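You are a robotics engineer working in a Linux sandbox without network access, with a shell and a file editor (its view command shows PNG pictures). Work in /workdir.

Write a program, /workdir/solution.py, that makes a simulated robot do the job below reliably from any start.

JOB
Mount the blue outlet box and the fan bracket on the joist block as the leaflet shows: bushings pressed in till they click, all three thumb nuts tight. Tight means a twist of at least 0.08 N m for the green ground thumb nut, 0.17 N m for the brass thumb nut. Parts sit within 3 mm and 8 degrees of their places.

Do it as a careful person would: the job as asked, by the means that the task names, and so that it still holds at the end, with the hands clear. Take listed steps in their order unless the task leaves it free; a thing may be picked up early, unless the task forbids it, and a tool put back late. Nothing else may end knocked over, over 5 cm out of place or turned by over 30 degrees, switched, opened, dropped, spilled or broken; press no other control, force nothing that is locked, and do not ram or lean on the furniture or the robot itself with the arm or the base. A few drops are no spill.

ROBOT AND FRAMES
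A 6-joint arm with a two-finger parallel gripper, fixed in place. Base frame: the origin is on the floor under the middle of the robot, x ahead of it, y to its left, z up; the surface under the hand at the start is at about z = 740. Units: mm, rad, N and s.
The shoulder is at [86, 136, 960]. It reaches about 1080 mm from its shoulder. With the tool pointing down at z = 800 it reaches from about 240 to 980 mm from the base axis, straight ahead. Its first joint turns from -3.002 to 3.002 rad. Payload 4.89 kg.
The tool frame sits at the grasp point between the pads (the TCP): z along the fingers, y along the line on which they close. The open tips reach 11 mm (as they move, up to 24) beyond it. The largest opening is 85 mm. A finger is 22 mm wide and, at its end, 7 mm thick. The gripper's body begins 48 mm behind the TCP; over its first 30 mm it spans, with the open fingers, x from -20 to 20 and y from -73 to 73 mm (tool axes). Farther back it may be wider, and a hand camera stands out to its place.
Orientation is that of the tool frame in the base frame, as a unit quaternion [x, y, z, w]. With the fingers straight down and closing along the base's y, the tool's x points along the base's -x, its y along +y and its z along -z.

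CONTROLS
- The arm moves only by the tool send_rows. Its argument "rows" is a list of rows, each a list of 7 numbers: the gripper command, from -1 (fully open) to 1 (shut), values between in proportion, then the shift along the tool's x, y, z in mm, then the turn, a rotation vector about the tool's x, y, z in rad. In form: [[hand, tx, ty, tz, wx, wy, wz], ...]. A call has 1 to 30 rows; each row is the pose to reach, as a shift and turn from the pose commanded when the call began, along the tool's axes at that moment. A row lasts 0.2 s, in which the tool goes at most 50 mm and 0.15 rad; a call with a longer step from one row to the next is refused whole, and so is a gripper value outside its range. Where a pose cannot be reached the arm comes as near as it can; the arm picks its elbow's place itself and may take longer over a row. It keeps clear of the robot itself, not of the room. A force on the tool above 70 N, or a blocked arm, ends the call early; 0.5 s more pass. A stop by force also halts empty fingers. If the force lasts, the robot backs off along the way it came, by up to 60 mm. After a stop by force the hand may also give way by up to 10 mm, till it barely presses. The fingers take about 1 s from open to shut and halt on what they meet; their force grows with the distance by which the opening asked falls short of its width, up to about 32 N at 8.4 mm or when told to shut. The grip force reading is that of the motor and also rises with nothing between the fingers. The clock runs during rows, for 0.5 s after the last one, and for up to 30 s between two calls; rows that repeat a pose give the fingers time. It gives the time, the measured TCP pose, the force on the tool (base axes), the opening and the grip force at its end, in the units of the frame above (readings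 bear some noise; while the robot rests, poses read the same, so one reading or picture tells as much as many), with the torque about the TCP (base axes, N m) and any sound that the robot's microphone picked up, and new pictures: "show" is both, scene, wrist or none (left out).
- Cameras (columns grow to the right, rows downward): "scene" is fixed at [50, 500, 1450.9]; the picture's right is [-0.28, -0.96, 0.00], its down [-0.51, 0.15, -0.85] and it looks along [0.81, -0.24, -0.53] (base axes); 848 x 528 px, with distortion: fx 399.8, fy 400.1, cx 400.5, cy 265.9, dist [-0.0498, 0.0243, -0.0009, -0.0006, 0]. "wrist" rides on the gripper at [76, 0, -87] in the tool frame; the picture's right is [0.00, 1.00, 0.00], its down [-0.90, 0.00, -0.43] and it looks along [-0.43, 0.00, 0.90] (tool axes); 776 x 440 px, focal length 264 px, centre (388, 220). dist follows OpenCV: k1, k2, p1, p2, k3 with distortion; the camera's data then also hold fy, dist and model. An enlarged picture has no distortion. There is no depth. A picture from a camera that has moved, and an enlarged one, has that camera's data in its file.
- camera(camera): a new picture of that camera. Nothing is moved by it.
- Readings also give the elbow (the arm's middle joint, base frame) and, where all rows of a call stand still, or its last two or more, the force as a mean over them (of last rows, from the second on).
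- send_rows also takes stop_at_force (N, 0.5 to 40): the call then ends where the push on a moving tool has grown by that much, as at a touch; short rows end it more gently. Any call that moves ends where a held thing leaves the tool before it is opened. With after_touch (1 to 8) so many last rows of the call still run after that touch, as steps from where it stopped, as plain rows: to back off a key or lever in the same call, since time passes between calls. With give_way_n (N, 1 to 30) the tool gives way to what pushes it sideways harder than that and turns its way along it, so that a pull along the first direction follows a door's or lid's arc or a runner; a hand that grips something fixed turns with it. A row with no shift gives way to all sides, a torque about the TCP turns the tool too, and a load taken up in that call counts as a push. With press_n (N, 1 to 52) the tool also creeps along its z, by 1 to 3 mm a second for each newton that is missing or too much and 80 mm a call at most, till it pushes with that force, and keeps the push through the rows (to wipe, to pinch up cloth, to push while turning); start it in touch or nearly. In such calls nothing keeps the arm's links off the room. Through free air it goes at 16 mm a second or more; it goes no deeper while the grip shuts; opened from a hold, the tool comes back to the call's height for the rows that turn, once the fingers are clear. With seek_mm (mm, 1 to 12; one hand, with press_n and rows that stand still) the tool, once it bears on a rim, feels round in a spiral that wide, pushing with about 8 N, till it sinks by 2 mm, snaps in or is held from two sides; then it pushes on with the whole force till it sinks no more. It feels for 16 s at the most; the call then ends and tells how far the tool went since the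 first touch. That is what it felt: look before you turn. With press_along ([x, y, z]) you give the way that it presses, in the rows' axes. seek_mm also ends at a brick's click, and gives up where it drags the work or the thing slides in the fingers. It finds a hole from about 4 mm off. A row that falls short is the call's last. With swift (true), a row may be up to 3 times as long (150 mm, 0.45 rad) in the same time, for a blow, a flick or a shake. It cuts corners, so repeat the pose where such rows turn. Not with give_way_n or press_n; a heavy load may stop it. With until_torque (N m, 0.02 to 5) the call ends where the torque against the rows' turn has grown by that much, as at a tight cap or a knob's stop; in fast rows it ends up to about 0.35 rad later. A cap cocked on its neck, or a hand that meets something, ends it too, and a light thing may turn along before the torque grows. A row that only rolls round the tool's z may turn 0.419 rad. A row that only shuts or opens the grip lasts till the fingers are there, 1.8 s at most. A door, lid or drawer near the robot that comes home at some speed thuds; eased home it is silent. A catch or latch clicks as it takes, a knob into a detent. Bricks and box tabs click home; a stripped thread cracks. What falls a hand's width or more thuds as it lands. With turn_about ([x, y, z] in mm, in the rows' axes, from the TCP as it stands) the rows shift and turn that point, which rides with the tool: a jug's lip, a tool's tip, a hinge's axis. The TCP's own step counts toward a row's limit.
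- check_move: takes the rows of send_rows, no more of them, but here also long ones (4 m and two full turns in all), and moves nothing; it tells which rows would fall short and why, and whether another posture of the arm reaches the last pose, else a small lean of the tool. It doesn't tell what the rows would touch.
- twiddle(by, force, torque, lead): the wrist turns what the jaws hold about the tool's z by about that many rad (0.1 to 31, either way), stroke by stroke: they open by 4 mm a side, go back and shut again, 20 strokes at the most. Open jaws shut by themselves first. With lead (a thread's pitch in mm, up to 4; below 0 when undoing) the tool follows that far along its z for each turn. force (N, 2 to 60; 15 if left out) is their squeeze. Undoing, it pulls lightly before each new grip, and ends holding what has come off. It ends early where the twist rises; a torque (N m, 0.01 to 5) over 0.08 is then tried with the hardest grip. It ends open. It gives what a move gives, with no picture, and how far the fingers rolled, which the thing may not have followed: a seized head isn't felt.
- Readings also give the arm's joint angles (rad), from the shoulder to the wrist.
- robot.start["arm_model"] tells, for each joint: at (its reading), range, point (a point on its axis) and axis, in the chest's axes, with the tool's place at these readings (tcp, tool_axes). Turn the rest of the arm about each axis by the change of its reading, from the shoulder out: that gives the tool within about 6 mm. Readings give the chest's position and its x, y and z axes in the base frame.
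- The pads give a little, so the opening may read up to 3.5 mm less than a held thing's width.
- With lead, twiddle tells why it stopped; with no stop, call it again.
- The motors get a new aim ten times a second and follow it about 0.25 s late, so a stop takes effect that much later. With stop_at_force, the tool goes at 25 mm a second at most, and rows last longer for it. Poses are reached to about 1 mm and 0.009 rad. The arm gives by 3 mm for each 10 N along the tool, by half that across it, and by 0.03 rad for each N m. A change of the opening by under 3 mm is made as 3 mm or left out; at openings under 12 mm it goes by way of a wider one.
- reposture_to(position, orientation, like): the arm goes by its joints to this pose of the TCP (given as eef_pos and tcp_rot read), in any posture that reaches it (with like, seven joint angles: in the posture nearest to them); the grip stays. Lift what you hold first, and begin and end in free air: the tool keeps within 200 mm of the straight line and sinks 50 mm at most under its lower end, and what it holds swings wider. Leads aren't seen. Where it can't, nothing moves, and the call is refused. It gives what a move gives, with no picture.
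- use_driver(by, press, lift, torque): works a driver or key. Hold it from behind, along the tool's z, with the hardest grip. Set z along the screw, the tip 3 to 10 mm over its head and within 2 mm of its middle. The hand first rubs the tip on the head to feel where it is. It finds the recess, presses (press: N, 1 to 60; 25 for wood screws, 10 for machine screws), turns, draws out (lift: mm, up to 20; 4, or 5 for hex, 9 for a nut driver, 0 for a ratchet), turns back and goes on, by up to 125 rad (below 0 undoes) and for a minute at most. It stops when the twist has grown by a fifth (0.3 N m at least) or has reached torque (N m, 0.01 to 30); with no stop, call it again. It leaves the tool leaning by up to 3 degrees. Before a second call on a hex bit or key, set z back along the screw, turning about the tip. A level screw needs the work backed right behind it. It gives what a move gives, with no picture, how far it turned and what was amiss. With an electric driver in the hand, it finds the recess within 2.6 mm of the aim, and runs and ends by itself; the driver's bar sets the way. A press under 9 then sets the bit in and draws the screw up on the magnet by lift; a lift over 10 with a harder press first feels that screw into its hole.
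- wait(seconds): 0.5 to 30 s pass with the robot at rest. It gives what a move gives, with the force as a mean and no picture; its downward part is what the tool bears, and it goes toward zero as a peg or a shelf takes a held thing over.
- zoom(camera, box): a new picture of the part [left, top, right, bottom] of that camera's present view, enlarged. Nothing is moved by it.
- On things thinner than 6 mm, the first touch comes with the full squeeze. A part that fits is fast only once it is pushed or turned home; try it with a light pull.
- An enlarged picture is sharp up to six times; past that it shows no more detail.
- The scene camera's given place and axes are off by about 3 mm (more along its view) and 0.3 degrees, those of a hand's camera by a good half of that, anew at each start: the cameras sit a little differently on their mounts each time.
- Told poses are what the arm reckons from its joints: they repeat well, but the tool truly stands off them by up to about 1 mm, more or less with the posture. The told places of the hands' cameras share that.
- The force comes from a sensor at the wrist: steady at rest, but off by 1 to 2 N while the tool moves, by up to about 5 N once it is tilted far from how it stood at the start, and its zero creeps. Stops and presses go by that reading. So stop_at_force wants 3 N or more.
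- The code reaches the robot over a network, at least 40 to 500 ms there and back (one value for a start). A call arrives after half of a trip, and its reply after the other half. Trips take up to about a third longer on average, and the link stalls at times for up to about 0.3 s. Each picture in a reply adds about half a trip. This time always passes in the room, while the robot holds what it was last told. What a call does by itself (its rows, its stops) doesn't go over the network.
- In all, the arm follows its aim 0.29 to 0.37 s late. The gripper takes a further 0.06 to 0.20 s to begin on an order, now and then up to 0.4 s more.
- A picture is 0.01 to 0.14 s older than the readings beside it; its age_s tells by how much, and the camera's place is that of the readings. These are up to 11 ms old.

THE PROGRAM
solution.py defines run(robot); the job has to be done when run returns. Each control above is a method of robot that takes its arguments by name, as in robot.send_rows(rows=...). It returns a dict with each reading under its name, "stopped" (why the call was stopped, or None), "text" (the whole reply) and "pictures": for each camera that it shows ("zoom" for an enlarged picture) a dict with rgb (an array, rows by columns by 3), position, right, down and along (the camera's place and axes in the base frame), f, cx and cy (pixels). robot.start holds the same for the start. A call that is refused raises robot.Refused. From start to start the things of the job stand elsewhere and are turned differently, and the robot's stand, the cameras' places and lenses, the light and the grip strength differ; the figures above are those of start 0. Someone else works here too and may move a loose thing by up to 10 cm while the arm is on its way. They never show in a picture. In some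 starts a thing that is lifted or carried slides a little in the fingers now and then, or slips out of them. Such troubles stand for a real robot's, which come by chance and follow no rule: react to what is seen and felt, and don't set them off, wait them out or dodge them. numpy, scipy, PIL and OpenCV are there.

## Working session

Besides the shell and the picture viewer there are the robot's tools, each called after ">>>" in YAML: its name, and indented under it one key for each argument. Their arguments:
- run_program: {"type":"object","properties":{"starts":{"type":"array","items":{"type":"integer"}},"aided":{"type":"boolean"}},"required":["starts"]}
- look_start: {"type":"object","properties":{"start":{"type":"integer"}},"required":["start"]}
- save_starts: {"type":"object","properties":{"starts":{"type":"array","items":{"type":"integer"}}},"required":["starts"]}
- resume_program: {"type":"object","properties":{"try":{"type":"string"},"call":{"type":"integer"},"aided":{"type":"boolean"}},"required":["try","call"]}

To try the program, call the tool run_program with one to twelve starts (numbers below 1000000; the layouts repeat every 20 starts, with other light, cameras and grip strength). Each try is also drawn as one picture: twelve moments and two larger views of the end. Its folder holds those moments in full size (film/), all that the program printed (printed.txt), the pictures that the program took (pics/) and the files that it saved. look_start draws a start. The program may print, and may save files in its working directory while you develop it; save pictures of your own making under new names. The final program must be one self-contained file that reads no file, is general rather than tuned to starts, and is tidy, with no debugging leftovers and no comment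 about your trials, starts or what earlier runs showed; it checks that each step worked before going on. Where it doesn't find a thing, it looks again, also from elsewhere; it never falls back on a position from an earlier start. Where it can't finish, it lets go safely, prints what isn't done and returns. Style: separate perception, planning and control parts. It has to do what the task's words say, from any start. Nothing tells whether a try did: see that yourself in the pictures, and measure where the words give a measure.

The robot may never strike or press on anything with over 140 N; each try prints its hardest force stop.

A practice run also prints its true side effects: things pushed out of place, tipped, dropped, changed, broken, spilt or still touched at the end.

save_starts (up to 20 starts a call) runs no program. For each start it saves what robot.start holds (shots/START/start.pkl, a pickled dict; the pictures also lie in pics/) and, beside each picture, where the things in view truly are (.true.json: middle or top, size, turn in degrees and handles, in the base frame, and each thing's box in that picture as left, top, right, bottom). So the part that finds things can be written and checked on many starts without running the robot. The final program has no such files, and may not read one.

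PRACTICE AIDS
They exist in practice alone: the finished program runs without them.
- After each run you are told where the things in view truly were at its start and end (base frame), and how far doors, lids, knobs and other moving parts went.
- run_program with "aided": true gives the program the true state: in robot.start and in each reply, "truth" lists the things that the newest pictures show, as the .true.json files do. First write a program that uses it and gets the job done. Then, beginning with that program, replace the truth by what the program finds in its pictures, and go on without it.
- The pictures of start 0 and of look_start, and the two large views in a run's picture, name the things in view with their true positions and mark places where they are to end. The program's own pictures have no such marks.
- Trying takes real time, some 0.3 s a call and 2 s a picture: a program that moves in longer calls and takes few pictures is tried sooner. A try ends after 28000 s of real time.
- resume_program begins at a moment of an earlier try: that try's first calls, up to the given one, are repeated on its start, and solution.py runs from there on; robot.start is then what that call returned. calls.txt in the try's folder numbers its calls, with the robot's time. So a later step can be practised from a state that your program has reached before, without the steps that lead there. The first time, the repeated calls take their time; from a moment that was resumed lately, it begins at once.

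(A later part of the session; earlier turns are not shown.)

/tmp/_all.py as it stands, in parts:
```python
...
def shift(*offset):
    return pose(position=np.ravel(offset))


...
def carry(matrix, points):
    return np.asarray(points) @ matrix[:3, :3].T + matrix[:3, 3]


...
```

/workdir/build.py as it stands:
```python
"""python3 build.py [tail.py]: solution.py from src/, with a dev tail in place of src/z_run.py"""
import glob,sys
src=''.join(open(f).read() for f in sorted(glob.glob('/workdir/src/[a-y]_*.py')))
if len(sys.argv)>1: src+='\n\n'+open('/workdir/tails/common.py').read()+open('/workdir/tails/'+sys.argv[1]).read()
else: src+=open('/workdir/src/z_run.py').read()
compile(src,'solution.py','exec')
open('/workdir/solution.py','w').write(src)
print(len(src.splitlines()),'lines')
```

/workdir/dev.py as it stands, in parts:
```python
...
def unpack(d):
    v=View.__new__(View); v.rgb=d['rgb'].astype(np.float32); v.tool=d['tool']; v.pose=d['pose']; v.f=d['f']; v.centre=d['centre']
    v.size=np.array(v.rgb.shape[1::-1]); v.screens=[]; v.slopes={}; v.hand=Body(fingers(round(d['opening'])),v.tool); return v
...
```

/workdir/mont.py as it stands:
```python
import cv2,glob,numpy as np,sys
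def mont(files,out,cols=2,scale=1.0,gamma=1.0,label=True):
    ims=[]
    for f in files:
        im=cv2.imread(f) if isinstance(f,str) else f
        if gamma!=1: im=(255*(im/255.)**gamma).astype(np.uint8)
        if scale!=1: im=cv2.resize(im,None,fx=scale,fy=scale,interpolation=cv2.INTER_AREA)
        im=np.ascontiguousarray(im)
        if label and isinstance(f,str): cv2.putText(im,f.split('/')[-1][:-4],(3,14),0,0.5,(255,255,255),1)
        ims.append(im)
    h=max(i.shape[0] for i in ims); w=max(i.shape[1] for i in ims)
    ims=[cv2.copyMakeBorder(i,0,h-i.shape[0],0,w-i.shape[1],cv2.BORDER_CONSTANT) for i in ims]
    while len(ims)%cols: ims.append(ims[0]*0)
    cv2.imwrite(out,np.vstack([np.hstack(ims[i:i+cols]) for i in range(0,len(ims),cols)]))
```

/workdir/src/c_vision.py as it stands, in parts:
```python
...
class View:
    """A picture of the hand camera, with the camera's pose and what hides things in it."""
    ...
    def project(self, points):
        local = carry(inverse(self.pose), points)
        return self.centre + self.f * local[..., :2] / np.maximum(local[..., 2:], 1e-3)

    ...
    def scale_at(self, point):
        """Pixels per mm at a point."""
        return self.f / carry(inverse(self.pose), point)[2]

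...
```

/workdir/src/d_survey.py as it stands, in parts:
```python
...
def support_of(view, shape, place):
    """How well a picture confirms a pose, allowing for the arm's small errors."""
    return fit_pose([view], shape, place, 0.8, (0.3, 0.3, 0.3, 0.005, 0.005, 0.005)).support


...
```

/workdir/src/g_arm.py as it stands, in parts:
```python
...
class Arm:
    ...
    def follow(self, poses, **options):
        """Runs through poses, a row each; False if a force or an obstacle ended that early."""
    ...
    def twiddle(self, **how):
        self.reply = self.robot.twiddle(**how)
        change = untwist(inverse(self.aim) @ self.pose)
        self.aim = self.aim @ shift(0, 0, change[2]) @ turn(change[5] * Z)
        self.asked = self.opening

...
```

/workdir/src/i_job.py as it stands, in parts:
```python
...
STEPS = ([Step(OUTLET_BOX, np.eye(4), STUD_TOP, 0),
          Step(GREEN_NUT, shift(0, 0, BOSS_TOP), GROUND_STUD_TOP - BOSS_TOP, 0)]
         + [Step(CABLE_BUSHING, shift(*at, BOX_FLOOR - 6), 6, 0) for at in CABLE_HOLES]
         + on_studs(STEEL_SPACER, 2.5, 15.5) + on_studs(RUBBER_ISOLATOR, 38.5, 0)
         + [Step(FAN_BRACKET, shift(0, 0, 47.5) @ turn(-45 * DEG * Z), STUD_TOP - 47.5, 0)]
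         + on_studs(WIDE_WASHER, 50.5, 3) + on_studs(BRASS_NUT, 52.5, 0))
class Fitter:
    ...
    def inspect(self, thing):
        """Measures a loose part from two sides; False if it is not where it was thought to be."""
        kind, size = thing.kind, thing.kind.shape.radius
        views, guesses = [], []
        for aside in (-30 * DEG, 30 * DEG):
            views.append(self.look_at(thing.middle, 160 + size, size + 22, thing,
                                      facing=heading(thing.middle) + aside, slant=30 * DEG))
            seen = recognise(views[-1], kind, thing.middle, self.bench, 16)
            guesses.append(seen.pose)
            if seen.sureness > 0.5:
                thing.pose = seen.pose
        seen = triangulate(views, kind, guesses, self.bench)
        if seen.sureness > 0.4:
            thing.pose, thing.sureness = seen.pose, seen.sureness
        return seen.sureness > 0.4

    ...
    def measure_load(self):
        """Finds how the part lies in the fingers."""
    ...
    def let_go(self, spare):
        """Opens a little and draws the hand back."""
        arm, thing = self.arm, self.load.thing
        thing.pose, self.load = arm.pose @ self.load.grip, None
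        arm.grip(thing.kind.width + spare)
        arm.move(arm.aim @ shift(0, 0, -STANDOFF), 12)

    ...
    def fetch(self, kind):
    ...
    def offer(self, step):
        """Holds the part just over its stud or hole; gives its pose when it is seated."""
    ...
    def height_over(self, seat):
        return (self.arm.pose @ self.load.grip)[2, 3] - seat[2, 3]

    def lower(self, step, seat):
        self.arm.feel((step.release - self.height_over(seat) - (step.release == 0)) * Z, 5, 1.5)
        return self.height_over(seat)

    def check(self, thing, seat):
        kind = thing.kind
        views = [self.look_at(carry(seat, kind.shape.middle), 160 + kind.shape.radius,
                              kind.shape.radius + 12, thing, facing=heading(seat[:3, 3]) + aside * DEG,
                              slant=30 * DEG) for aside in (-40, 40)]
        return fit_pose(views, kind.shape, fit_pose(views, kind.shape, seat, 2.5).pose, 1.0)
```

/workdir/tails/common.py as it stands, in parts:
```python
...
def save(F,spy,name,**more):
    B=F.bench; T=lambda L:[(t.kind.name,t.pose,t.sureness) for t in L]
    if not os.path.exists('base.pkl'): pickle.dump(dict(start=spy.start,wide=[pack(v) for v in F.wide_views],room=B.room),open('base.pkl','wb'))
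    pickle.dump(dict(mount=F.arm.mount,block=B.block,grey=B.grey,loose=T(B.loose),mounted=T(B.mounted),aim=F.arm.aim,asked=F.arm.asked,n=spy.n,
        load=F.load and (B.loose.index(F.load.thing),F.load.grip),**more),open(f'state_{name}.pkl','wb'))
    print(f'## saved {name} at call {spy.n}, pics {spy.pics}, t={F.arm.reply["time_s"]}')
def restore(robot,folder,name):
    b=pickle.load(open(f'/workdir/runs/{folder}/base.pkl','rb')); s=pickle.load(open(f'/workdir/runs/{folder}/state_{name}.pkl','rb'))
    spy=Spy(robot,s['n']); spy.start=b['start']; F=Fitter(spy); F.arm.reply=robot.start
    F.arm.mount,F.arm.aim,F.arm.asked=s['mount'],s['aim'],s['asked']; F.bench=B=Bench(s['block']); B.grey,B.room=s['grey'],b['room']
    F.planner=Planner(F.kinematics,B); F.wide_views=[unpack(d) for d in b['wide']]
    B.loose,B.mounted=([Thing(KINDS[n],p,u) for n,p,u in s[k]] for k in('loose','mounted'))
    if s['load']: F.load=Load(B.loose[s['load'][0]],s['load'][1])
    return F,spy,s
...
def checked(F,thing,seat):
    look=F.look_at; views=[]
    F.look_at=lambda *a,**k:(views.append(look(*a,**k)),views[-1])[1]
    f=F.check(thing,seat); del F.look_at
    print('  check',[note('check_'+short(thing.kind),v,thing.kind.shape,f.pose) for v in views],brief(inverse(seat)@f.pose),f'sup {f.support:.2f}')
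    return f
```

>>> run_program:
  starts: [21]

```text
start 21: the program ran to its end; ended at 465 s after 158 calls; force stops 0; side effects: none; picture: runs/007_start21/film.png
truly, at the start (base frame, mm): blue outlet box middle [618.0, -28.0, 768.0], turned -90.0 degrees; steel spacer middle [379.0, -321.0, 758.0], turned 108.0 degrees; rubber isolator middle [682.0, -324.0, 753.0], turned 90.0 degrees; wide washer middle [578.0, -470.0, 759.0], turned -90.0 degrees; steel spacer middle [745.0, 32.0, 758.0], turned 130.0 degrees; rubber isolator middle [646.0, -155.0, 753.0], turned 169.0 degrees; wide washer middle [518.0, -470.0, 759.0], turned -90.0 degrees; ball seat bracket middle [721.0, -540.0, 771.0], turned 154.0 degrees; green ground thumb nut middle [481.0, -22.0, 756.0], turned 121.0 degrees; cable bushing middle [455.0, 171.0, 749.0], turned 130.0 degrees; brass thumb nut middle [578.0, -535.0, 756.0], turned 90.0 degrees; cable bushing middle [551.0, 85.0, 758.0], turned -162.0 degrees; brass thumb nut middle [518.0, -535.0, 756.0], turned 90.0 degrees; joist block middle [548.0, -240.0, 803.0], turned -90.0 degrees; grey kit board middle [573.0, -240.0, 751.0], turned -90.0 degrees
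truly, at the end (base frame, mm): blue outlet box middle [548.0, -240.0, 814.0], turned -91.0 degrees; steel spacer middle [379.0, -321.0, 758.0], turned 108.0 degrees; rubber isolator middle [682.0, -324.0, 753.0], turned 90.0 degrees; wide washer middle [578.0, -470.0, 759.0], turned -90.0 degrees; steel spacer middle [745.0, 32.0, 758.0], turned 130.0 degrees; rubber isolator middle [646.0, -155.0, 753.0], turned 169.0 degrees; wide washer middle [518.0, -470.0, 759.0], turned -90.0 degrees; ball seat bracket middle [721.0, -540.0, 771.0], turned 154.0 degrees; green ground thumb nut middle [548.0, -240.0, 814.0], turned 104.0 degrees; cable bushing middle [455.0, 171.0, 749.0], turned 130.0 degrees; brass thumb nut middle [578.0, -535.0, 756.0], turned 90.0 degrees; cable bushing middle [551.0, 85.0, 758.0], turned -162.0 degrees; brass thumb nut middle [518.0, -535.0, 756.0], turned 90.0 degrees; joist block middle [548.0, -240.0, 803.0], turned -90.0 degrees; grey kit board middle [573.0, -240.0, 751.0], turned -90.0 degrees; outlet box leaflet middle [820.0, -241.0, 873.0], turned -92.0 degrees
7.5 
  held 34 [  0.99 -57.76  39.93] was [  1.05 -57.81  39.99] rot [ 0.09  0.07 -0.  ] sup 0.83 free [  0.99 -57.75  39.91] [ 0.11  0.08 -0.  ] open 2.9
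   [121] send_rows {} 4 p [549.4, -182.3, 906.0] F [-0.2, -0.4, -2.0] T [0.12, -0.03, -0.01] o 2.9 27.2 
   [122] send_rows {} 2 p [549.4, -182.2, 906.0] F [-0.3, -0.2, -2.0] T [0.1, -0.04, 0.01] o 2.9 27.5 
   [123] send_rows {} 2 p [548.3, -181.8, 906.1] F [-0.2, -0.3, -2.3] T [0.11, -0.03, 0.01] o 2.9 27.3 
   [124] send_rows {} 2 p [548.3, -181.8, 906.1] F [-0.2, -0.3, -2.2] T [0.11, -0.02, 0.01] o 2.9 27.2 
   [125] send_rows {} 2 p [548.3, -181.8, 906.1] F [0.0, -0.2, -2.5] T [0.09, 0.0, 0.0] o 2.9 27.4 
   [126] send_rows {} 2 p [548.3, -182.5, 906.2] F [-0.2, -0.2, -2.3] T [0.09, -0.03, 0.0] o 2.9 27.3 
   [127] send_rows {'stop_at_force': 5} 30 p [549.0, -183.3, 861.7] F [-0.4, -0.1, -2.1] T [0.08, -0.06, 0.01] o 2.9 26.5 
   [128] send_rows {'stop_at_force': 5} 19 p [548.7, -182.8, 834.9] F [-1.1, 0.6, 4.6] T [0.14, 0.27, -0.01] o 2.9 27.0 
height 0.7931634115550423
   [129] send_rows {} 3 p [548.5, -182.9, 833.8] F [-0.6, -0.1, -0.8] T [0.0, -0.09, 0.0] o 10.8 0.0 mean force: [-0.46, -0.09, -0.52]
   [130] send_rows {} 7 p [548.4, -182.6, 873.1] F [-0.3, 0.0, -1.0] T [-0.01, -0.05, 0.0] o 10.8 0.1 
  check [35, 36] [-0.04 -0.35  0.31] T0.3 Y0.0 sup 0.91
## saved box at call 134, pics 63, t=395.6
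  inspect [37, 38] green ground thumb nut [480.7 -22.5 756.4] [480.72 -22.46 748.88] T0.0 Y-0.1 sure 0.86 hover 0.4 guesses [0, 0]
  held 39 [-0.77  0.   28.3 ] was [-0.76  0.73 28.12] rot [ 0.06  0.3  -0.04] sup 0.69 free [-0.98  0.09 28.66] [0.4  0.46 3.17] open 19.6
  held 40 [-0.86  0.03 28.47] was [-0.77  0.   28.3 ] rot [ 0.12  0.14 -0.05] sup 0.68 free [-1.13  0.14 28.91] [0.47 0.18 2.35] open 19.6
## saved green_offered at call 155, pics 68, t=432.6
   [156] send_rows {'stop_at_force': 5} 14 p [546.8, -240.2, 834.7] F [0.0, -0.4, -1.0] T [0.0, -0.05, 0.01] o 19.6 24.5 stopped in row 14: the force on the tool changed by as much as was asked; the commanded pose now lies on the row's line, as far along as the tool got
height 4.896917004386296
  held 41 [-0.97  0.07 28.58] was [-0.86  0.03 28.47] rot [ 0.02 -0.06  0.01] sup 0.69 free [-1.2   0.08 28.86] [-0.11 -0.17  5.75] open 19.6
   [158] twiddle {'by': 6.28, 'force': 15, 'torque': 0.12, 'lead': 1.0} 0 p [546.3, -240.0, 834.1] F [0.1, -0.3, -1.0] T [0.03, 0.0, 0.0] o 30.4 0.1 mean force: [-0.1, -0.16, -1.05] | fingers rolled: 6.283 | strokes: 4
```

```bash
cd /workdir; cut -c1-220 runs/007_start21/printed.txt | grep -v send_rows | head -70; cat > nm.py <<'E'
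import sys,glob,cv2
from mont import mont
fs=[f for n in sys.argv[2:] for f in glob.glob(f'runs/{sys.argv[1]}*/notes/{int(n):03d}_*.jpg')]
mont(fs,'/tmp/m.png',2 if len(fs)<=4 else 3,0.9 if len(fs)<=4 else 0.65)
E
python3 nm.py 007 34 35 37 39 40 41
```

```text
  calib [-0.85  0.3  -0.46  0.39  0.08 -1.62] [ 547.68 -240.18  794.52] T0.1 Y-0.0 [0.9  0.88 0.87 0.9  0.91 0.91 0.87]
  cand blue outlet box [618. -27. 769.] T2 0.79
  cand fan bracket [ 720. -540.  773.] T7 0.52
  inspect [1, 2] fan bracket [ 720.8 -540.   770.9] [ 718.36 -539.93  746.06] T5.5 Y154.3 sure 0.40 hover -0.2 guesses [5, 6]
  cand wide washer [ 517. -470.  759.] T0 1.00
  cand wide washer [ 577. -470.  759.] T0 0.99
  cand green ground thumb nut [481. -22. 756.] T0 0.87
  cand rubber isolator [ 645. -155.  753.] T0 0.82
  cand rubber isolator [ 681. -324.  753.] T0 0.81
  cand brass thumb nut [ 577. -535.  756.] T0 0.80
  cand brass thumb nut [ 517. -535.  756.] T0 0.79
  cand cable bushing [551.  85. 758.] T0 0.79
  cand cable bushing [455. 171. 749.] T0 0.73
  cand steel spacer [ 378. -321.  758.] T0 0.67
  cand steel spacer [546.  -3. 768.] T19 0.48
  cand steel spacer [ 733. -442.  747.] T90 0.47
  cand steel spacer [855.  -8. 747.] T90 0.47
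  cand steel spacer [ 470. -709.  747.] T90 0.44
  cand steel spacer [654. -91. 756.] T90 0.42
  cand steel spacer [546. -60. 768.] T21 0.41
  cand steel spacer [ 801. -659.  747.] T90 0.40
  cand steel spacer [ 543. -674.  747.] T90 0.39
  cand steel spacer [ 496. -769.  747.] T90 0.38
  cand steel spacer [ 543. -701.  747.] T90 0.35
  cand steel spacer [ 738. -299.  747.] T90 0.35
  cand steel spacer [ 528. -760.  747.] T90 0.35
  cand steel spacer [ 481. -670.  747.] T90 0.33
  cand steel spacer [ 659. -523.  756.] T90 0.32
  cand steel spacer [746. -33. 747.] T90 0.31
  inspect [3, 4] cable bushing [455.2 170.9 748.7] [455.16 170.92 739.68] T0.0 Y-4.4 sure 0.70 hover 0.2 guesses [0, 0]
  inspect [5, 6] steel spacer [ 378.7 -321.3  758. ] [ 378.71 -321.27  739.97] T0.0 Y-2.8 sure 0.83 hover 0.4 guesses [0, 0]
  inspect [7, 8] steel spacer [567.8  14.9 756.1] [579.63   1.35 756.03] T89.6 Y130.5 sure 0.02 hover 0.5 guesses [48, 90]
  inspect [9, 10] steel spacer [ 732.2 -442.   750.6] [ 714.49 -441.14  747.54] T80.2 Y-3.6 sure 0.18 hover 1.1 guesses [90, 90]
  inspect [11, 12] steel spacer [851.3  -6.4 757.3] [851.31  -6.42 739.33] T0.0 Y0.0 sure 0.00 hover -0.2 guesses [0, 0]
  inspect [13, 14] steel spacer [ 464.5 -693.9  745.2] [ 464.74 -675.92  743.98] T85.9 Y-87.0 sure 0.11 hover -2.5 guesses [0, 90]
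  inspect [15, 16] steel spacer [655.4 -82.4 756.5] [673.37 -82.13 755.31] T86.2 Y-179.4 sure 0.01 hover -0.2 guesses [90, 90]
  inspect [17, 18] steel spacer [580.9 -63.6 754. ] [593.1  -50.56 752.25] T84.4 Y-133.8 sure 0.11 hover -3.2 guesses [90, 90]
  inspect [19, 20] steel spacer [ 792.1 -674.8  755.6] [ 792.1  -674.84  737.56] T0.0 Y-0.0 sure 0.08 hover -2.0 guesses [0, 0]
  inspect [21, 22] steel spacer [ 533.1 -667.6  746.9] [ 531.32 -685.48  746.92] T89.9 Y49.0 sure 0.15 hover 0.4 guesses [90, 90]
  inspect [23, 24] steel spacer [ 501.5 -763.6  746.4] [ 504.63 -781.33  746.37] T89.8 Y100.9 sure 0.04 hover -0.2 guesses [90, 90]
  inspect [25, 26] steel spacer [ 519.  -703.9  743.5] [ 517.16 -686.39  739.84] T78.3 Y-116.0 sure 0.00 hover -6.5 guesses [90, 90]
  inspect [27, 28] steel spacer [ 732.7 -308.6  751.7] [ 733.8  -290.67  750.65] T86.6 Y-93.8 sure 0.00 hover 4.1 guesses [90, 89]
  inspect [29, 30] steel spacer [ 535.5 -743.   746.6] [ 527.74 -726.73  746.53] T89.8 Y-65.0 sure 0.46 hover 0.0 guesses [90, 90]
survey 327.0372543334961
## saved survey at call 107, pics 56, t=327.2
  inspect [31, 32] blue outlet box [617.9 -28.4 767.2] [617.85 -28.39 748.48] T0.0 Y0.0 sure 0.87 hover -0.0 guesses [0, 0]
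  held 33 [  1.05 -57.81  39.99] was [  0.67 -58.49  40.22] rot [ 0.38  0.27 -0.08] sup 0.88 free [  1.05 -57.79  39.97] [ 0.39  0.27 -0.08] open 2.9
  held 34 [  0.99 -57.76  39.93] was [  1.05 -57.81  39.99] rot [ 0.09  0.07 -0.  ] sup 0.83 free [  0.99 -57.75  39.91] [ 0.11  0.08 -0.  ] open 2.9
height 0.7931634115550423
  check [35, 36] [-0.04 -0.35  0.31] T0.3 Y0.0 sup 0.91
## saved box at call 134, pics 63, t=395.6
  inspect [37, 38] green ground thumb nut [480.7 -22.5 756.4] [480.72 -22.46 748.88] T0.0 Y-0.1 sure 0.86 hover 0.4 guesses [0, 0]
  held 39 [-0.77  0.   28.3 ] was [-0.76  0.73 28.12] rot [ 0.06  0.3  -0.04] sup 0.69 free [-0.98  0.09 28.66] [0.4  0.46 3.17] open 19.6
  held 40 [-0.86  0.03 28.47] was [-0.77  0.   28.3 ] rot [ 0.12  0.14 -0.05] sup 0.68 free [-1.13  0.14 28.91] [0.47 0.18 2.35] open 19.6
## saved green_offered at call 155, pics 68, t=432.6
height 4.896917004386296
  held 41 [-0.97  0.07 28.58] was [-0.86  0.03 28.47] rot [ 0.02 -0.06  0.01] sup 0.69 free [-1.2   0.08 28.86] [-0.11 -0.17  5.75] open 19.6
   [158] twiddle {'by': 6.28, 'force': 15, 'torque': 0.12, 'lead': 1.0} 0 p [546.3, -240.0, 834.1] F [0.1, -0.3, -1.0] T [0.03, 0.0, 0.0] o 30.4 0.1 mean force: [-0.1, -0.16, -1.05] | fingers rolled: 6.283 | strokes: 4
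```

View /tmp/m.png

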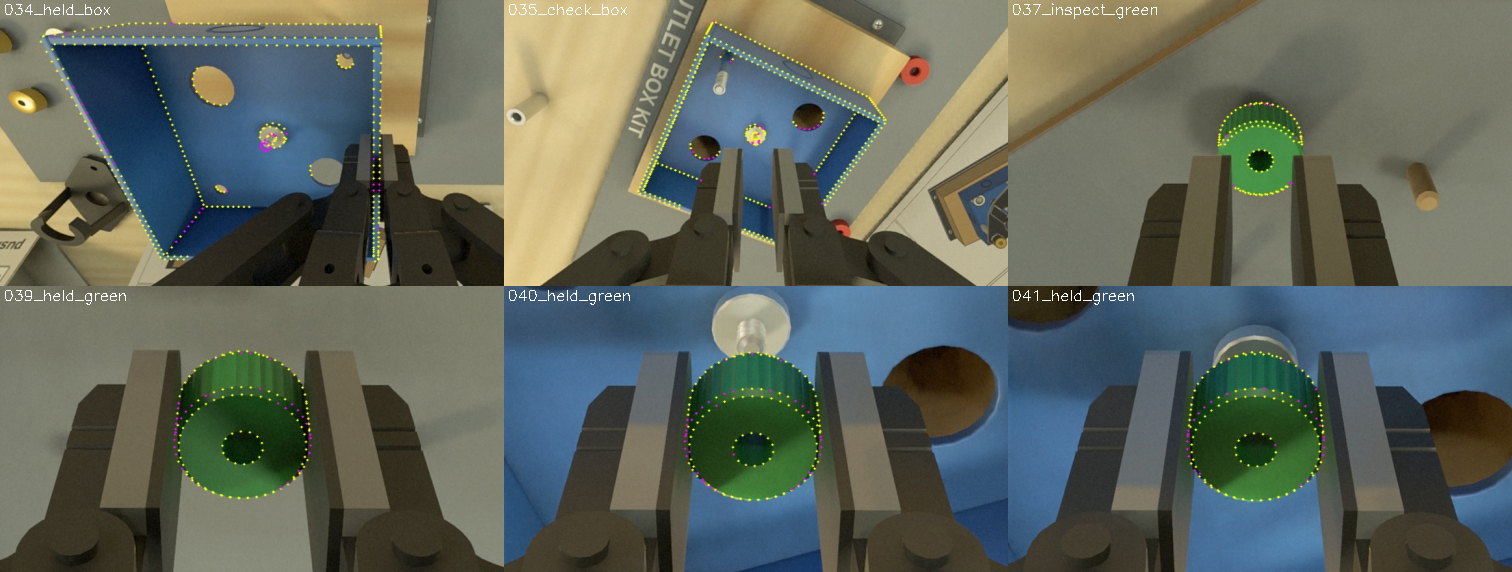

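```bash
cd /workdir; sed -i 's/facing=heading(thing.middle) + aside, slant=30 \* DEG))/facing=heading(thing.middle) + aside, slant=30 * DEG,\n                                      pitch=14 * DEG))/; s/slant=30 \* DEG) for aside in (-40, 40)\]/slant=28 * DEG, pitch=14 * DEG) for aside in (-40, 40)]/' src/i_job.py
cat > tails/m2.py <<'E'
def run(robot):
    F,spy,s=restore(robot,'007_start21','green_offered'); spy.n=155; seat=s['seat']; step=STEPS[1]; spy.loud=True
    print('height',F.lower(step,seat))
    for i in range(4):
        F.arm.twiddle(by=18,force=15,torque=0.13,lead=0.8); print(F.arm.reply['text'], list(F.arm.reply)); print('height',F.height_over(seat), F.arm.aim[:3,3])
        if F.arm.reply['fingers rolled']<17.9: break
    thing=F.load.thing; F.let_go(9); spy.loud=False
    thing.pose=checked(F,thing,seat).pose; F.bench.loose.remove(thing); F.bench.mounted.append(thing); save(F,spy,'green')
    step=STEPS[2]; F.fetch(step.kind); seat=F.offer(step); save(F,spy,'bushing_offered',seat=seat); spy.loud=True; print('height',F.lower(step,seat))
    F.measure_load()
    for i in range(8):
        F.arm.follow([shift(-1.5*Z)@F.arm.aim]*4); print('height',F.height_over(seat))
        if F.arm.reply['force'][2]>45: break
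    F.measure_load()
E
python3 build.py m2.py
```

```text
1753 lines
```

>>> resume_program:
  try: "runs/007_start21"
  call: 155

```text
start 21: the program ran to its end; ended at 633 s after 44 calls; force stops 0; side effects: ob bush is still touched; picture: runs/008_start21/film.png
truly, at the start (base frame, mm): blue outlet box middle [618.0, -28.0, 768.0], turned -90.0 degrees; steel spacer middle [379.0, -321.0, 758.0], turned 108.0 degrees; rubber isolator middle [682.0, -324.0, 753.0], turned 90.0 degrees; wide washer middle [578.0, -470.0, 759.0], turned -90.0 degrees; steel spacer middle [745.0, 32.0, 758.0], turned 130.0 degrees; rubber isolator middle [646.0, -155.0, 753.0], turned 169.0 degrees; wide washer middle [518.0, -470.0, 759.0], turned -90.0 degrees; ball seat bracket middle [721.0, -540.0, 771.0], turned 154.0 degrees; green ground thumb nut middle [481.0, -22.0, 756.0], turned 121.0 degrees; cable bushing middle [455.0, 171.0, 749.0], turned 130.0 degrees; brass thumb nut middle [578.0, -535.0, 756.0], turned 90.0 degrees; cable bushing middle [551.0, 85.0, 758.0], turned -162.0 degrees; brass thumb nut middle [518.0, -535.0, 756.0], turned 90.0 degrees; joist block middle [548.0, -240.0, 803.0], turned -90.0 degrees; grey kit board middle [573.0, -240.0, 751.0], turned -90.0 degrees
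truly, at the end (base frame, mm): blue outlet box middle [548.0, -240.0, 814.0], turned -90.0 degrees; steel spacer middle [379.0, -321.0, 758.0], turned 108.0 degrees; wide washer middle [578.0, -470.0, 759.0], turned -90.0 degrees; steel spacer middle [745.0, 32.0, 758.0], turned 130.0 degrees; rubber isolator middle [646.0, -155.0, 753.0], turned 169.0 degrees; ball seat bracket middle [721.0, -540.0, 771.0], turned 154.0 degrees; green ground thumb nut middle [548.0, -240.0, 810.0], turned -64.0 degrees; cable bushing middle [455.0, 171.0, 749.0], turned 130.0 degrees; brass thumb nut middle [578.0, -535.0, 756.0], turned 90.0 degrees; cable bushing middle [576.0, -212.0, 801.0], turned 179.0 degrees; brass thumb nut middle [518.0, -535.0, 756.0], turned 90.0 degrees; joist block middle [548.0, -240.0, 803.0], turned -90.0 degrees; grey kit board middle [573.0, -240.0, 751.0], turned -90.0 degrees; outlet box leaflet middle [820.0, -241.0, 873.0], turned -92.0 degrees
.4] F [-0.3, -0.3, -0.9] T [0.03, -0.06, -0.01] o 29.5 0.0 
  check [1, 2] [0.68 1.58 0.91] T0.1 Y-0.7 sup 0.80
## saved green at call 165, pics 2, t=577.0
  inspect [3, 4] cable bushing [551.   84.6 757.1] [550.95  84.64 748.09] T0.0 Y-9.1 sure 0.77 hover -0.4 guesses [0, 0]
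  held 5 [-0.66  0.02 31.58] was [-0.53  0.58 31.71] rot [ 0.09  0.02 -0.01] sup 0.54 free [-0.37  0.09 31.1 ] [ 0.5   0.23 -1.7 ] open 28.1
  held 6 [-0.57  0.03 31.56] was [-0.66  0.02 31.58] rot [ 0.13 -0.23 -0.01] sup 0.50 free [-1.07  0.04 32.23] [ 0.5 -1.2 -0. ] open 28.1
## saved bushing_offered at call 188, pics 7, t=617.0
   [189] send_rows {'stop_at_force': 5} 12 p [575.5, -212.3, 824.0] F [-0.2, -0.2, -0.1] T [0.03, -0.05, 0.0] o 28.1 31.0 stopped in row 12: the force on the tool changed by as much as was asked; the commanded pose now lies on the row's line, as far along as the tool got
height 1.0378804205158758
  held 7 [-0.6   0.03 31.52] was [-0.57  0.03 31.56] rot [ 0.12 -0.02 -0.  ] sup 0.45 free [-0.96  0.1  32.06] [ 0.58 -0.84  0.15] open 28.1
   [191] send_rows {} 4 p [575.7, -212.4, 823.8] F [-0.6, -0.3, 3.9] T [0.04, -0.1, -0.01] o 28.1 30.8 mean force: [-0.69, -0.05, 3.63]
height 0.8773608483950284
   [192] send_rows {} 4 p [576.0, -212.6, 823.8] F [-1.3, 0.3, 6.2] T [0.05, -0.09, -0.01] o 28.1 30.9 mean force: [-1.17, 0.44, 6.14]
height 0.8773608483950284
   [193] send_rows {} 4 p [576.0, -212.8, 823.8] F [-1.9, 0.9, 8.8] T [0.06, -0.03, -0.01] o 28.1 30.9 mean force: [-2.02, 1.04, 8.8]
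height 0.8773608483950284
   [194] send_rows {} 4 p [575.5, -212.6, 822.8] F [-2.8, 1.7, 11.3] T [0.07, 0.0, -0.02] o 28.1 30.7 mean force: [-2.45, 2.01, 11.43] | heard: snap
height -0.12263915160497163
   [195] send_rows {} 4 p [575.5, -212.6, 822.8] F [-3.4, 2.0, 14.1] T [0.06, 0.01, -0.03] o 28.1 31.3 mean force: [-3.46, 2.08, 13.92]
height -0.12263915160497163
   [196] send_rows {} 4 p [575.7, -212.7, 822.5] F [-3.8, 2.7, 17.9] T [0.06, 0.05, -0.05] o 27.5 30.6 mean force: [-4.1, 2.72, 17.87]
height -0.4222616943451385
   [197] send_rows {} 4 p [575.8, -212.7, 822.0] F [-4.6, 2.9, 20.1] T [0.09, 0.03, -0.06] o 27.5 30.9 mean force: [-4.55, 3.02, 20.01]
height -0.9222616943451385
   [198] send_rows {} 4 p [575.8, -212.8, 821.5] F [-2.2, 3.1, 21.6] T [0.15, 0.0, -0.04] o 27.5 31.0 mean force: [-2.38, 3.2, 21.64]
height -1.4217632751690417
  held 8 [-1.02 -0.03 31.48] was [-0.6   0.03 31.52] rot [ 0.34 -0.16  0.01] sup 0.35 free [-0.66  0.06 30.93] [ 0.27 -0.91 -0.02] open 27.5
```

```bash
cd /workdir; cut -c1-420 runs/008_start21/printed.txt | head -75; python3 nm.py 008 1 2 3 5 7 8
```

```text
   [156] send_rows {'stop_at_force': 5} 14 p [547.5, -240.4, 834.6] F [0.0, -0.3, -0.5] T [-0.04, 0.01, -0.01] o 19.6 23.9 stopped in row 14: the force on the tool changed by as much as was asked; the commanded pose now lies on the row's line, as far along as the tool got
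height 4.80189172308576
   [157] twiddle {'by': 18, 'force': 15, 'torque': 0.13, 'lead': 0.8} 0 p [548.4, -240.2, 833.1] F [-0.1, -0.3, -0.8] T [0.02, -0.01, -0.01] o 30.4 0.1 mean force: [-0.3, -0.21, -0.94] | fingers rolled: 17.994 | strokes: 7
time_s: 498.9
eef_pos: [548.4, -240.2, 833.1]
tcp_rot: [0.968, 0.25, 0.0, 0.004]
force: [-0.1, -0.3, -0.8]
mean force: [-0.3, -0.21, -0.94]
torque: [0.02, -0.01, -0.01]
opening: 30.4
finger_force: 0.1
joint angles: [-0.705, 0.37, 0.0, 2.002, 2.377, 1.574, 1.93]
elbow: [181.9, -94.1, 1356.1]
chest position: [-0.1, 0.1, 960.0]
chest axes: [[1.0, 0.0, 0.0], [0.0, 1.0, 0.0], [0.0, 0.0, 1.0]]
fingers rolled: 17.994
strokes: 7 ['stopped', 'text', 'time_s', 'eef_pos', 'tcp_rot', 'force', 'mean force', 'torque', 'opening', 'finger_force', 'joint angles', 'elbow', 'chest position', 'chest axes', 'fingers rolled', 'strokes', 'pictures']
height 3.3011338560598915 [ 546.31 -240.04  833.1 ]
   [158] twiddle {'by': 18, 'force': 15, 'torque': 0.13, 'lead': 0.8} 0 p [548.9, -239.3, 831.5] F [-0.4, -0.7, -0.6] T [0.09, -0.08, 0.0] o 29.5 0.0 mean force: [-0.59, -0.67, -0.91] | fingers rolled: 16.406 | strokes: 6
time_s: 559.8
eef_pos: [548.9, -239.3, 831.5]
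tcp_rot: [0.995, -0.097, -0.002, -0.002]
force: [-0.4, -0.7, -0.6]
mean force: [-0.59, -0.67, -0.91]
torque: [0.09, -0.08, 0.0]
opening: 29.5
finger_force: 0.0
joint angles: [-0.705, 0.375, 0.0, 1.995, 2.365, 1.569, 2.632]
elbow: [182.9, -96.2, 1355.0]
chest position: [-0.1, 0.1, 960.0]
chest axes: [[1.0, 0.0, 0.0], [0.0, 1.0, 0.0], [0.0, 0.0, 1.0]]
fingers rolled: 16.406
strokes: 6 ['stopped', 'text', 'time_s', 'eef_pos', 'tcp_rot', 'force', 'mean force', 'torque', 'opening', 'finger_force', 'joint angles', 'elbow', 'chest position', 'chest axes', 'fingers rolled', 'strokes', 'pictures']
height 1.702357094575632 [ 546.31 -240.05  831.5 ]
   [159] send_rows {} 3 p [548.9, -239.3, 831.5] F [-0.7, -0.7, -0.9] T [0.08, -0.11, 0.0] o 29.5 0.0 mean force: [-0.53, -0.65, -0.86]
   [160] send_rows {} 7 p [549.0, -239.5, 871.5] F [-0.6, -0.3, -1.1] T [0.03, -0.1, -0.01] o 29.5 0.1 
   [161] send_rows {} 2 p [547.2, -240.5, 871.4] F [-0.3, -0.3, -0.9] T [0.03, -0.06, -0.01] o 29.5 0.0 
  check [1, 2] [0.68 1.58 0.91] T0.1 Y-0.7 sup 0.80
## saved green at call 165, pics 2, t=577.0
  inspect [3, 4] cable bushing [551.   84.6 757.1] [550.95  84.64 748.09] T0.0 Y-9.1 sure 0.77 hover -0.4 guesses [0, 0]
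  held 5 [-0.66  0.02 31.58] was [-0.53  0.58 31.71] rot [ 0.09  0.02 -0.01] sup 0.54 free [-0.37  0.09 31.1 ] [ 0.5   0.23 -1.7 ] open 28.1
  held 6 [-0.57  0.03 31.56] was [-0.66  0.02 31.58] rot [ 0.13 -0.23 -0.01] sup 0.50 free [-1.07  0.04 32.23] [ 0.5 -1.2 -0. ] open 28.1
## saved bushing_offered at call 188, pics 7, t=617.0
   [189] send_rows {'stop_at_force': 5} 12 p [575.5, -212.3, 824.0] F [-0.2, -0.2, -0.1] T [0.03, -0.05, 0.0] o 28.1 31.0 stopped in row 12: the force on the tool changed by as much as was asked; the commanded pose now lies on the row's line, as far along as the tool got
height 1.0378804205158758
  held 7 [-0.6   0.03 31.52] was [-0.57  0.03 31.56] rot [ 0.12 -0.02 -0.  ] sup 0.45 free [-0.96  0.1  32.06] [ 0.58 -0.84  0.15] open 28.1
   [191] send_rows {} 4 p [575.7, -212.4, 823.8] F [-0.6, -0.3, 3.9] T [0.04, -0.1, -0.01] o 28.1 30.8 mean force: [-0.69, -0.05, 3.63]
height 0.8773608483950284
   [192] send_rows {} 4 p [576.0, -212.6, 823.8] F [-1.3, 0.3, 6.2] T [0.05, -0.09, -0.01] o 28.1 30.9 mean force: [-1.17, 0.44, 6.14]
height 0.8773608483950284
   [193] send_rows {} 4 p [576.0, -212.8, 823.8] F [-1.9, 0.9, 8.8] T [0.06, -0.03, -0.01] o 28.1 30.9 mean force: [-2.02, 1.04, 8.8]
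height 0.8773608483950284
   [194] send_rows {} 4 p [575.5, -212.6, 822.8] F [-2.8, 1.7, 11.3] T [0.07, 0.0, -0.02] o 28.1 30.7 mean force: [-2.45, 2.01, 11.43] | heard: snap
height -0.12263915160497163
   [195] send_rows {} 4 p [575.5, -212.6, 822.8] F [-3.4, 2.0, 14.1] T [0.06, 0.01, -0.03] o 28.1 31.3 mean force: [-3.46, 2.08, 13.92]
height -0.12263915160497163
   [196] send_rows {} 4 p [575.7, -212.7, 822.5] F [-3.8, 2.7, 17.9] T [0.06, 0.05, -0.05] o 27.5 30.6 mean force: [-4.1, 2.72, 17.87]
height -0.4222616943451385
   [197] send_rows {} 4 p [575.8, -212.7, 822.0] F [-4.6, 2.9, 20.1] T [0.09, 0.03, -0.06] o 27.5 30.9 mean force: [-4.55, 3.02, 20.01]
height -0.9222616943451385
   [198] send_rows {} 4 p [575.8, -212.8, 821.5] F [-2.2, 3.1, 21.6] T [0.15, 0.0, -0.04] o 27.5 31.0 mean force: [-2.38, 3.2, 21.64]
height -1.4217632751690417
  held 8 [-1.02 -0.03 31.48] was [-0.6   0.03 31.52] rot [ 0.34 -0.16  0.01] sup 0.35 free [-0.66  0.06 30.93] [ 0.27 -0.91 -0.02] open 27.5
```

View /tmp/m.png

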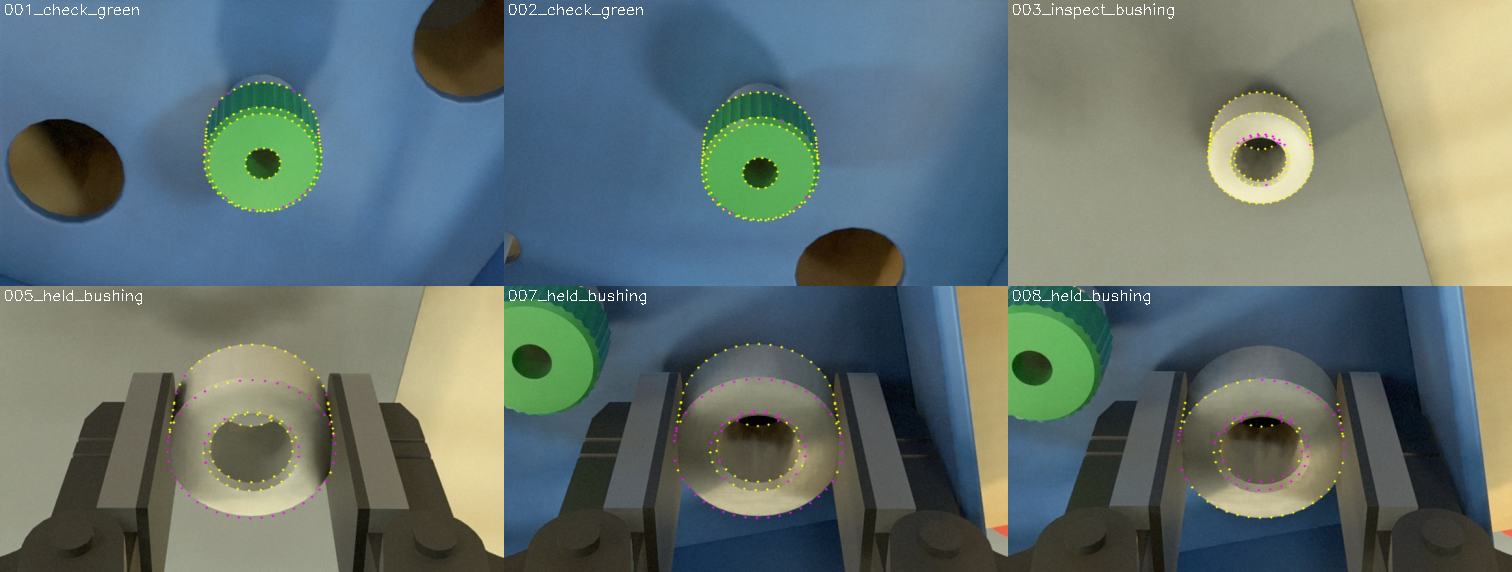

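```bash
cd /workdir; cat >> dev.py <<'E'
def noted(run,n):
    d=pickle.load(open(glob.glob(f'/workdir/runs/{run}*/notes/{n:03d}_*.pkl')[0],'rb')); v=unpack(d)
    v.screens=[(globals()[s],P) for s,P in d['screens']]; return v,globals()[d['shape']],d['place']
E
cat > t15.py <<'E'
from dev import *
g0=View.gradient
L=[noted('008',n) for n in (3,4,5,6,7,8,1,2)]+[noted('007',n) for n in (39,40,5,6,3,4)]
print([round(v.scale_at(P[:3,3]),1) for v,S,P in L])
for b in (1.2,1.8,2.5,3.2):
    View.gradient=lambda self,blur:g0(self,b)
    print(b,np.array([support_of(v,S,P) for v,S,P in L]))
View.gradient=g0
A=[noted('007',n) for n in (35,36)]; V=[a[0] for a in A]; P=A[0][2]
ims=[]
for v in V+[noted('007',34)[0],noted('007',33)[0]]:
    Q=P if v in V else (noted('007',34)[2] if len(ims)==2 else noted('007',33)[2])
    c=v.project(carry(Q,[0,0,9])).astype(int); im=cv2.resize(v.rgb[c[1]-40:c[1]+40,c[0]-40:c[0]+40,::-1].astype('u1'),None,fx=5,fy=5,interpolation=cv2.INTER_CUBIC)
    for z in (2.5,6.5,10,13,16):
        q=(v.project(carry(Q,[0,0,z]))-c+40.5)*5; cv2.circle(im,tuple(q.astype(int)),2,(0,0,255),-1)
    ims.append(im)
for n in (5,3,4): v=noted('008',n)[0]; ims.append(v.rgb[:,168:608,::-1].astype('u1'))
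mont(ims,'/tmp/m.png',4)
E
python3 t15.py
```

```text
[np.float64(5.3), np.float64(5.3), np.float64(8.1), np.float64(8.0), np.float64(8.1), np.float64(8.0), np.float64(8.6), np.float64(8.6), np.float64(9.7), np.float64(9.7), np.float64(4.8), np.float64(4.9), np.float64(5.4), np.float64(5.4)]
1.2 [0.78 0.77 0.57 0.5  0.46 0.38 0.82 0.83 0.7  0.69 0.86 0.83 0.74 0.73]
1.8 [0.75 0.75 0.56 0.49 0.45 0.35 0.82 0.83 0.71 0.69 0.79 0.75 0.7  0.71]
2.5 [0.72 0.68 0.51 0.45 0.43 0.32 0.84 0.83 0.71 0.66 0.7  0.65 0.66 0.65]
3.2 [0.65 0.61 0.48 0.38 0.38 0.29 0.83 0.82 0.69 0.64 0.58 0.58 0.59 0.56]
```

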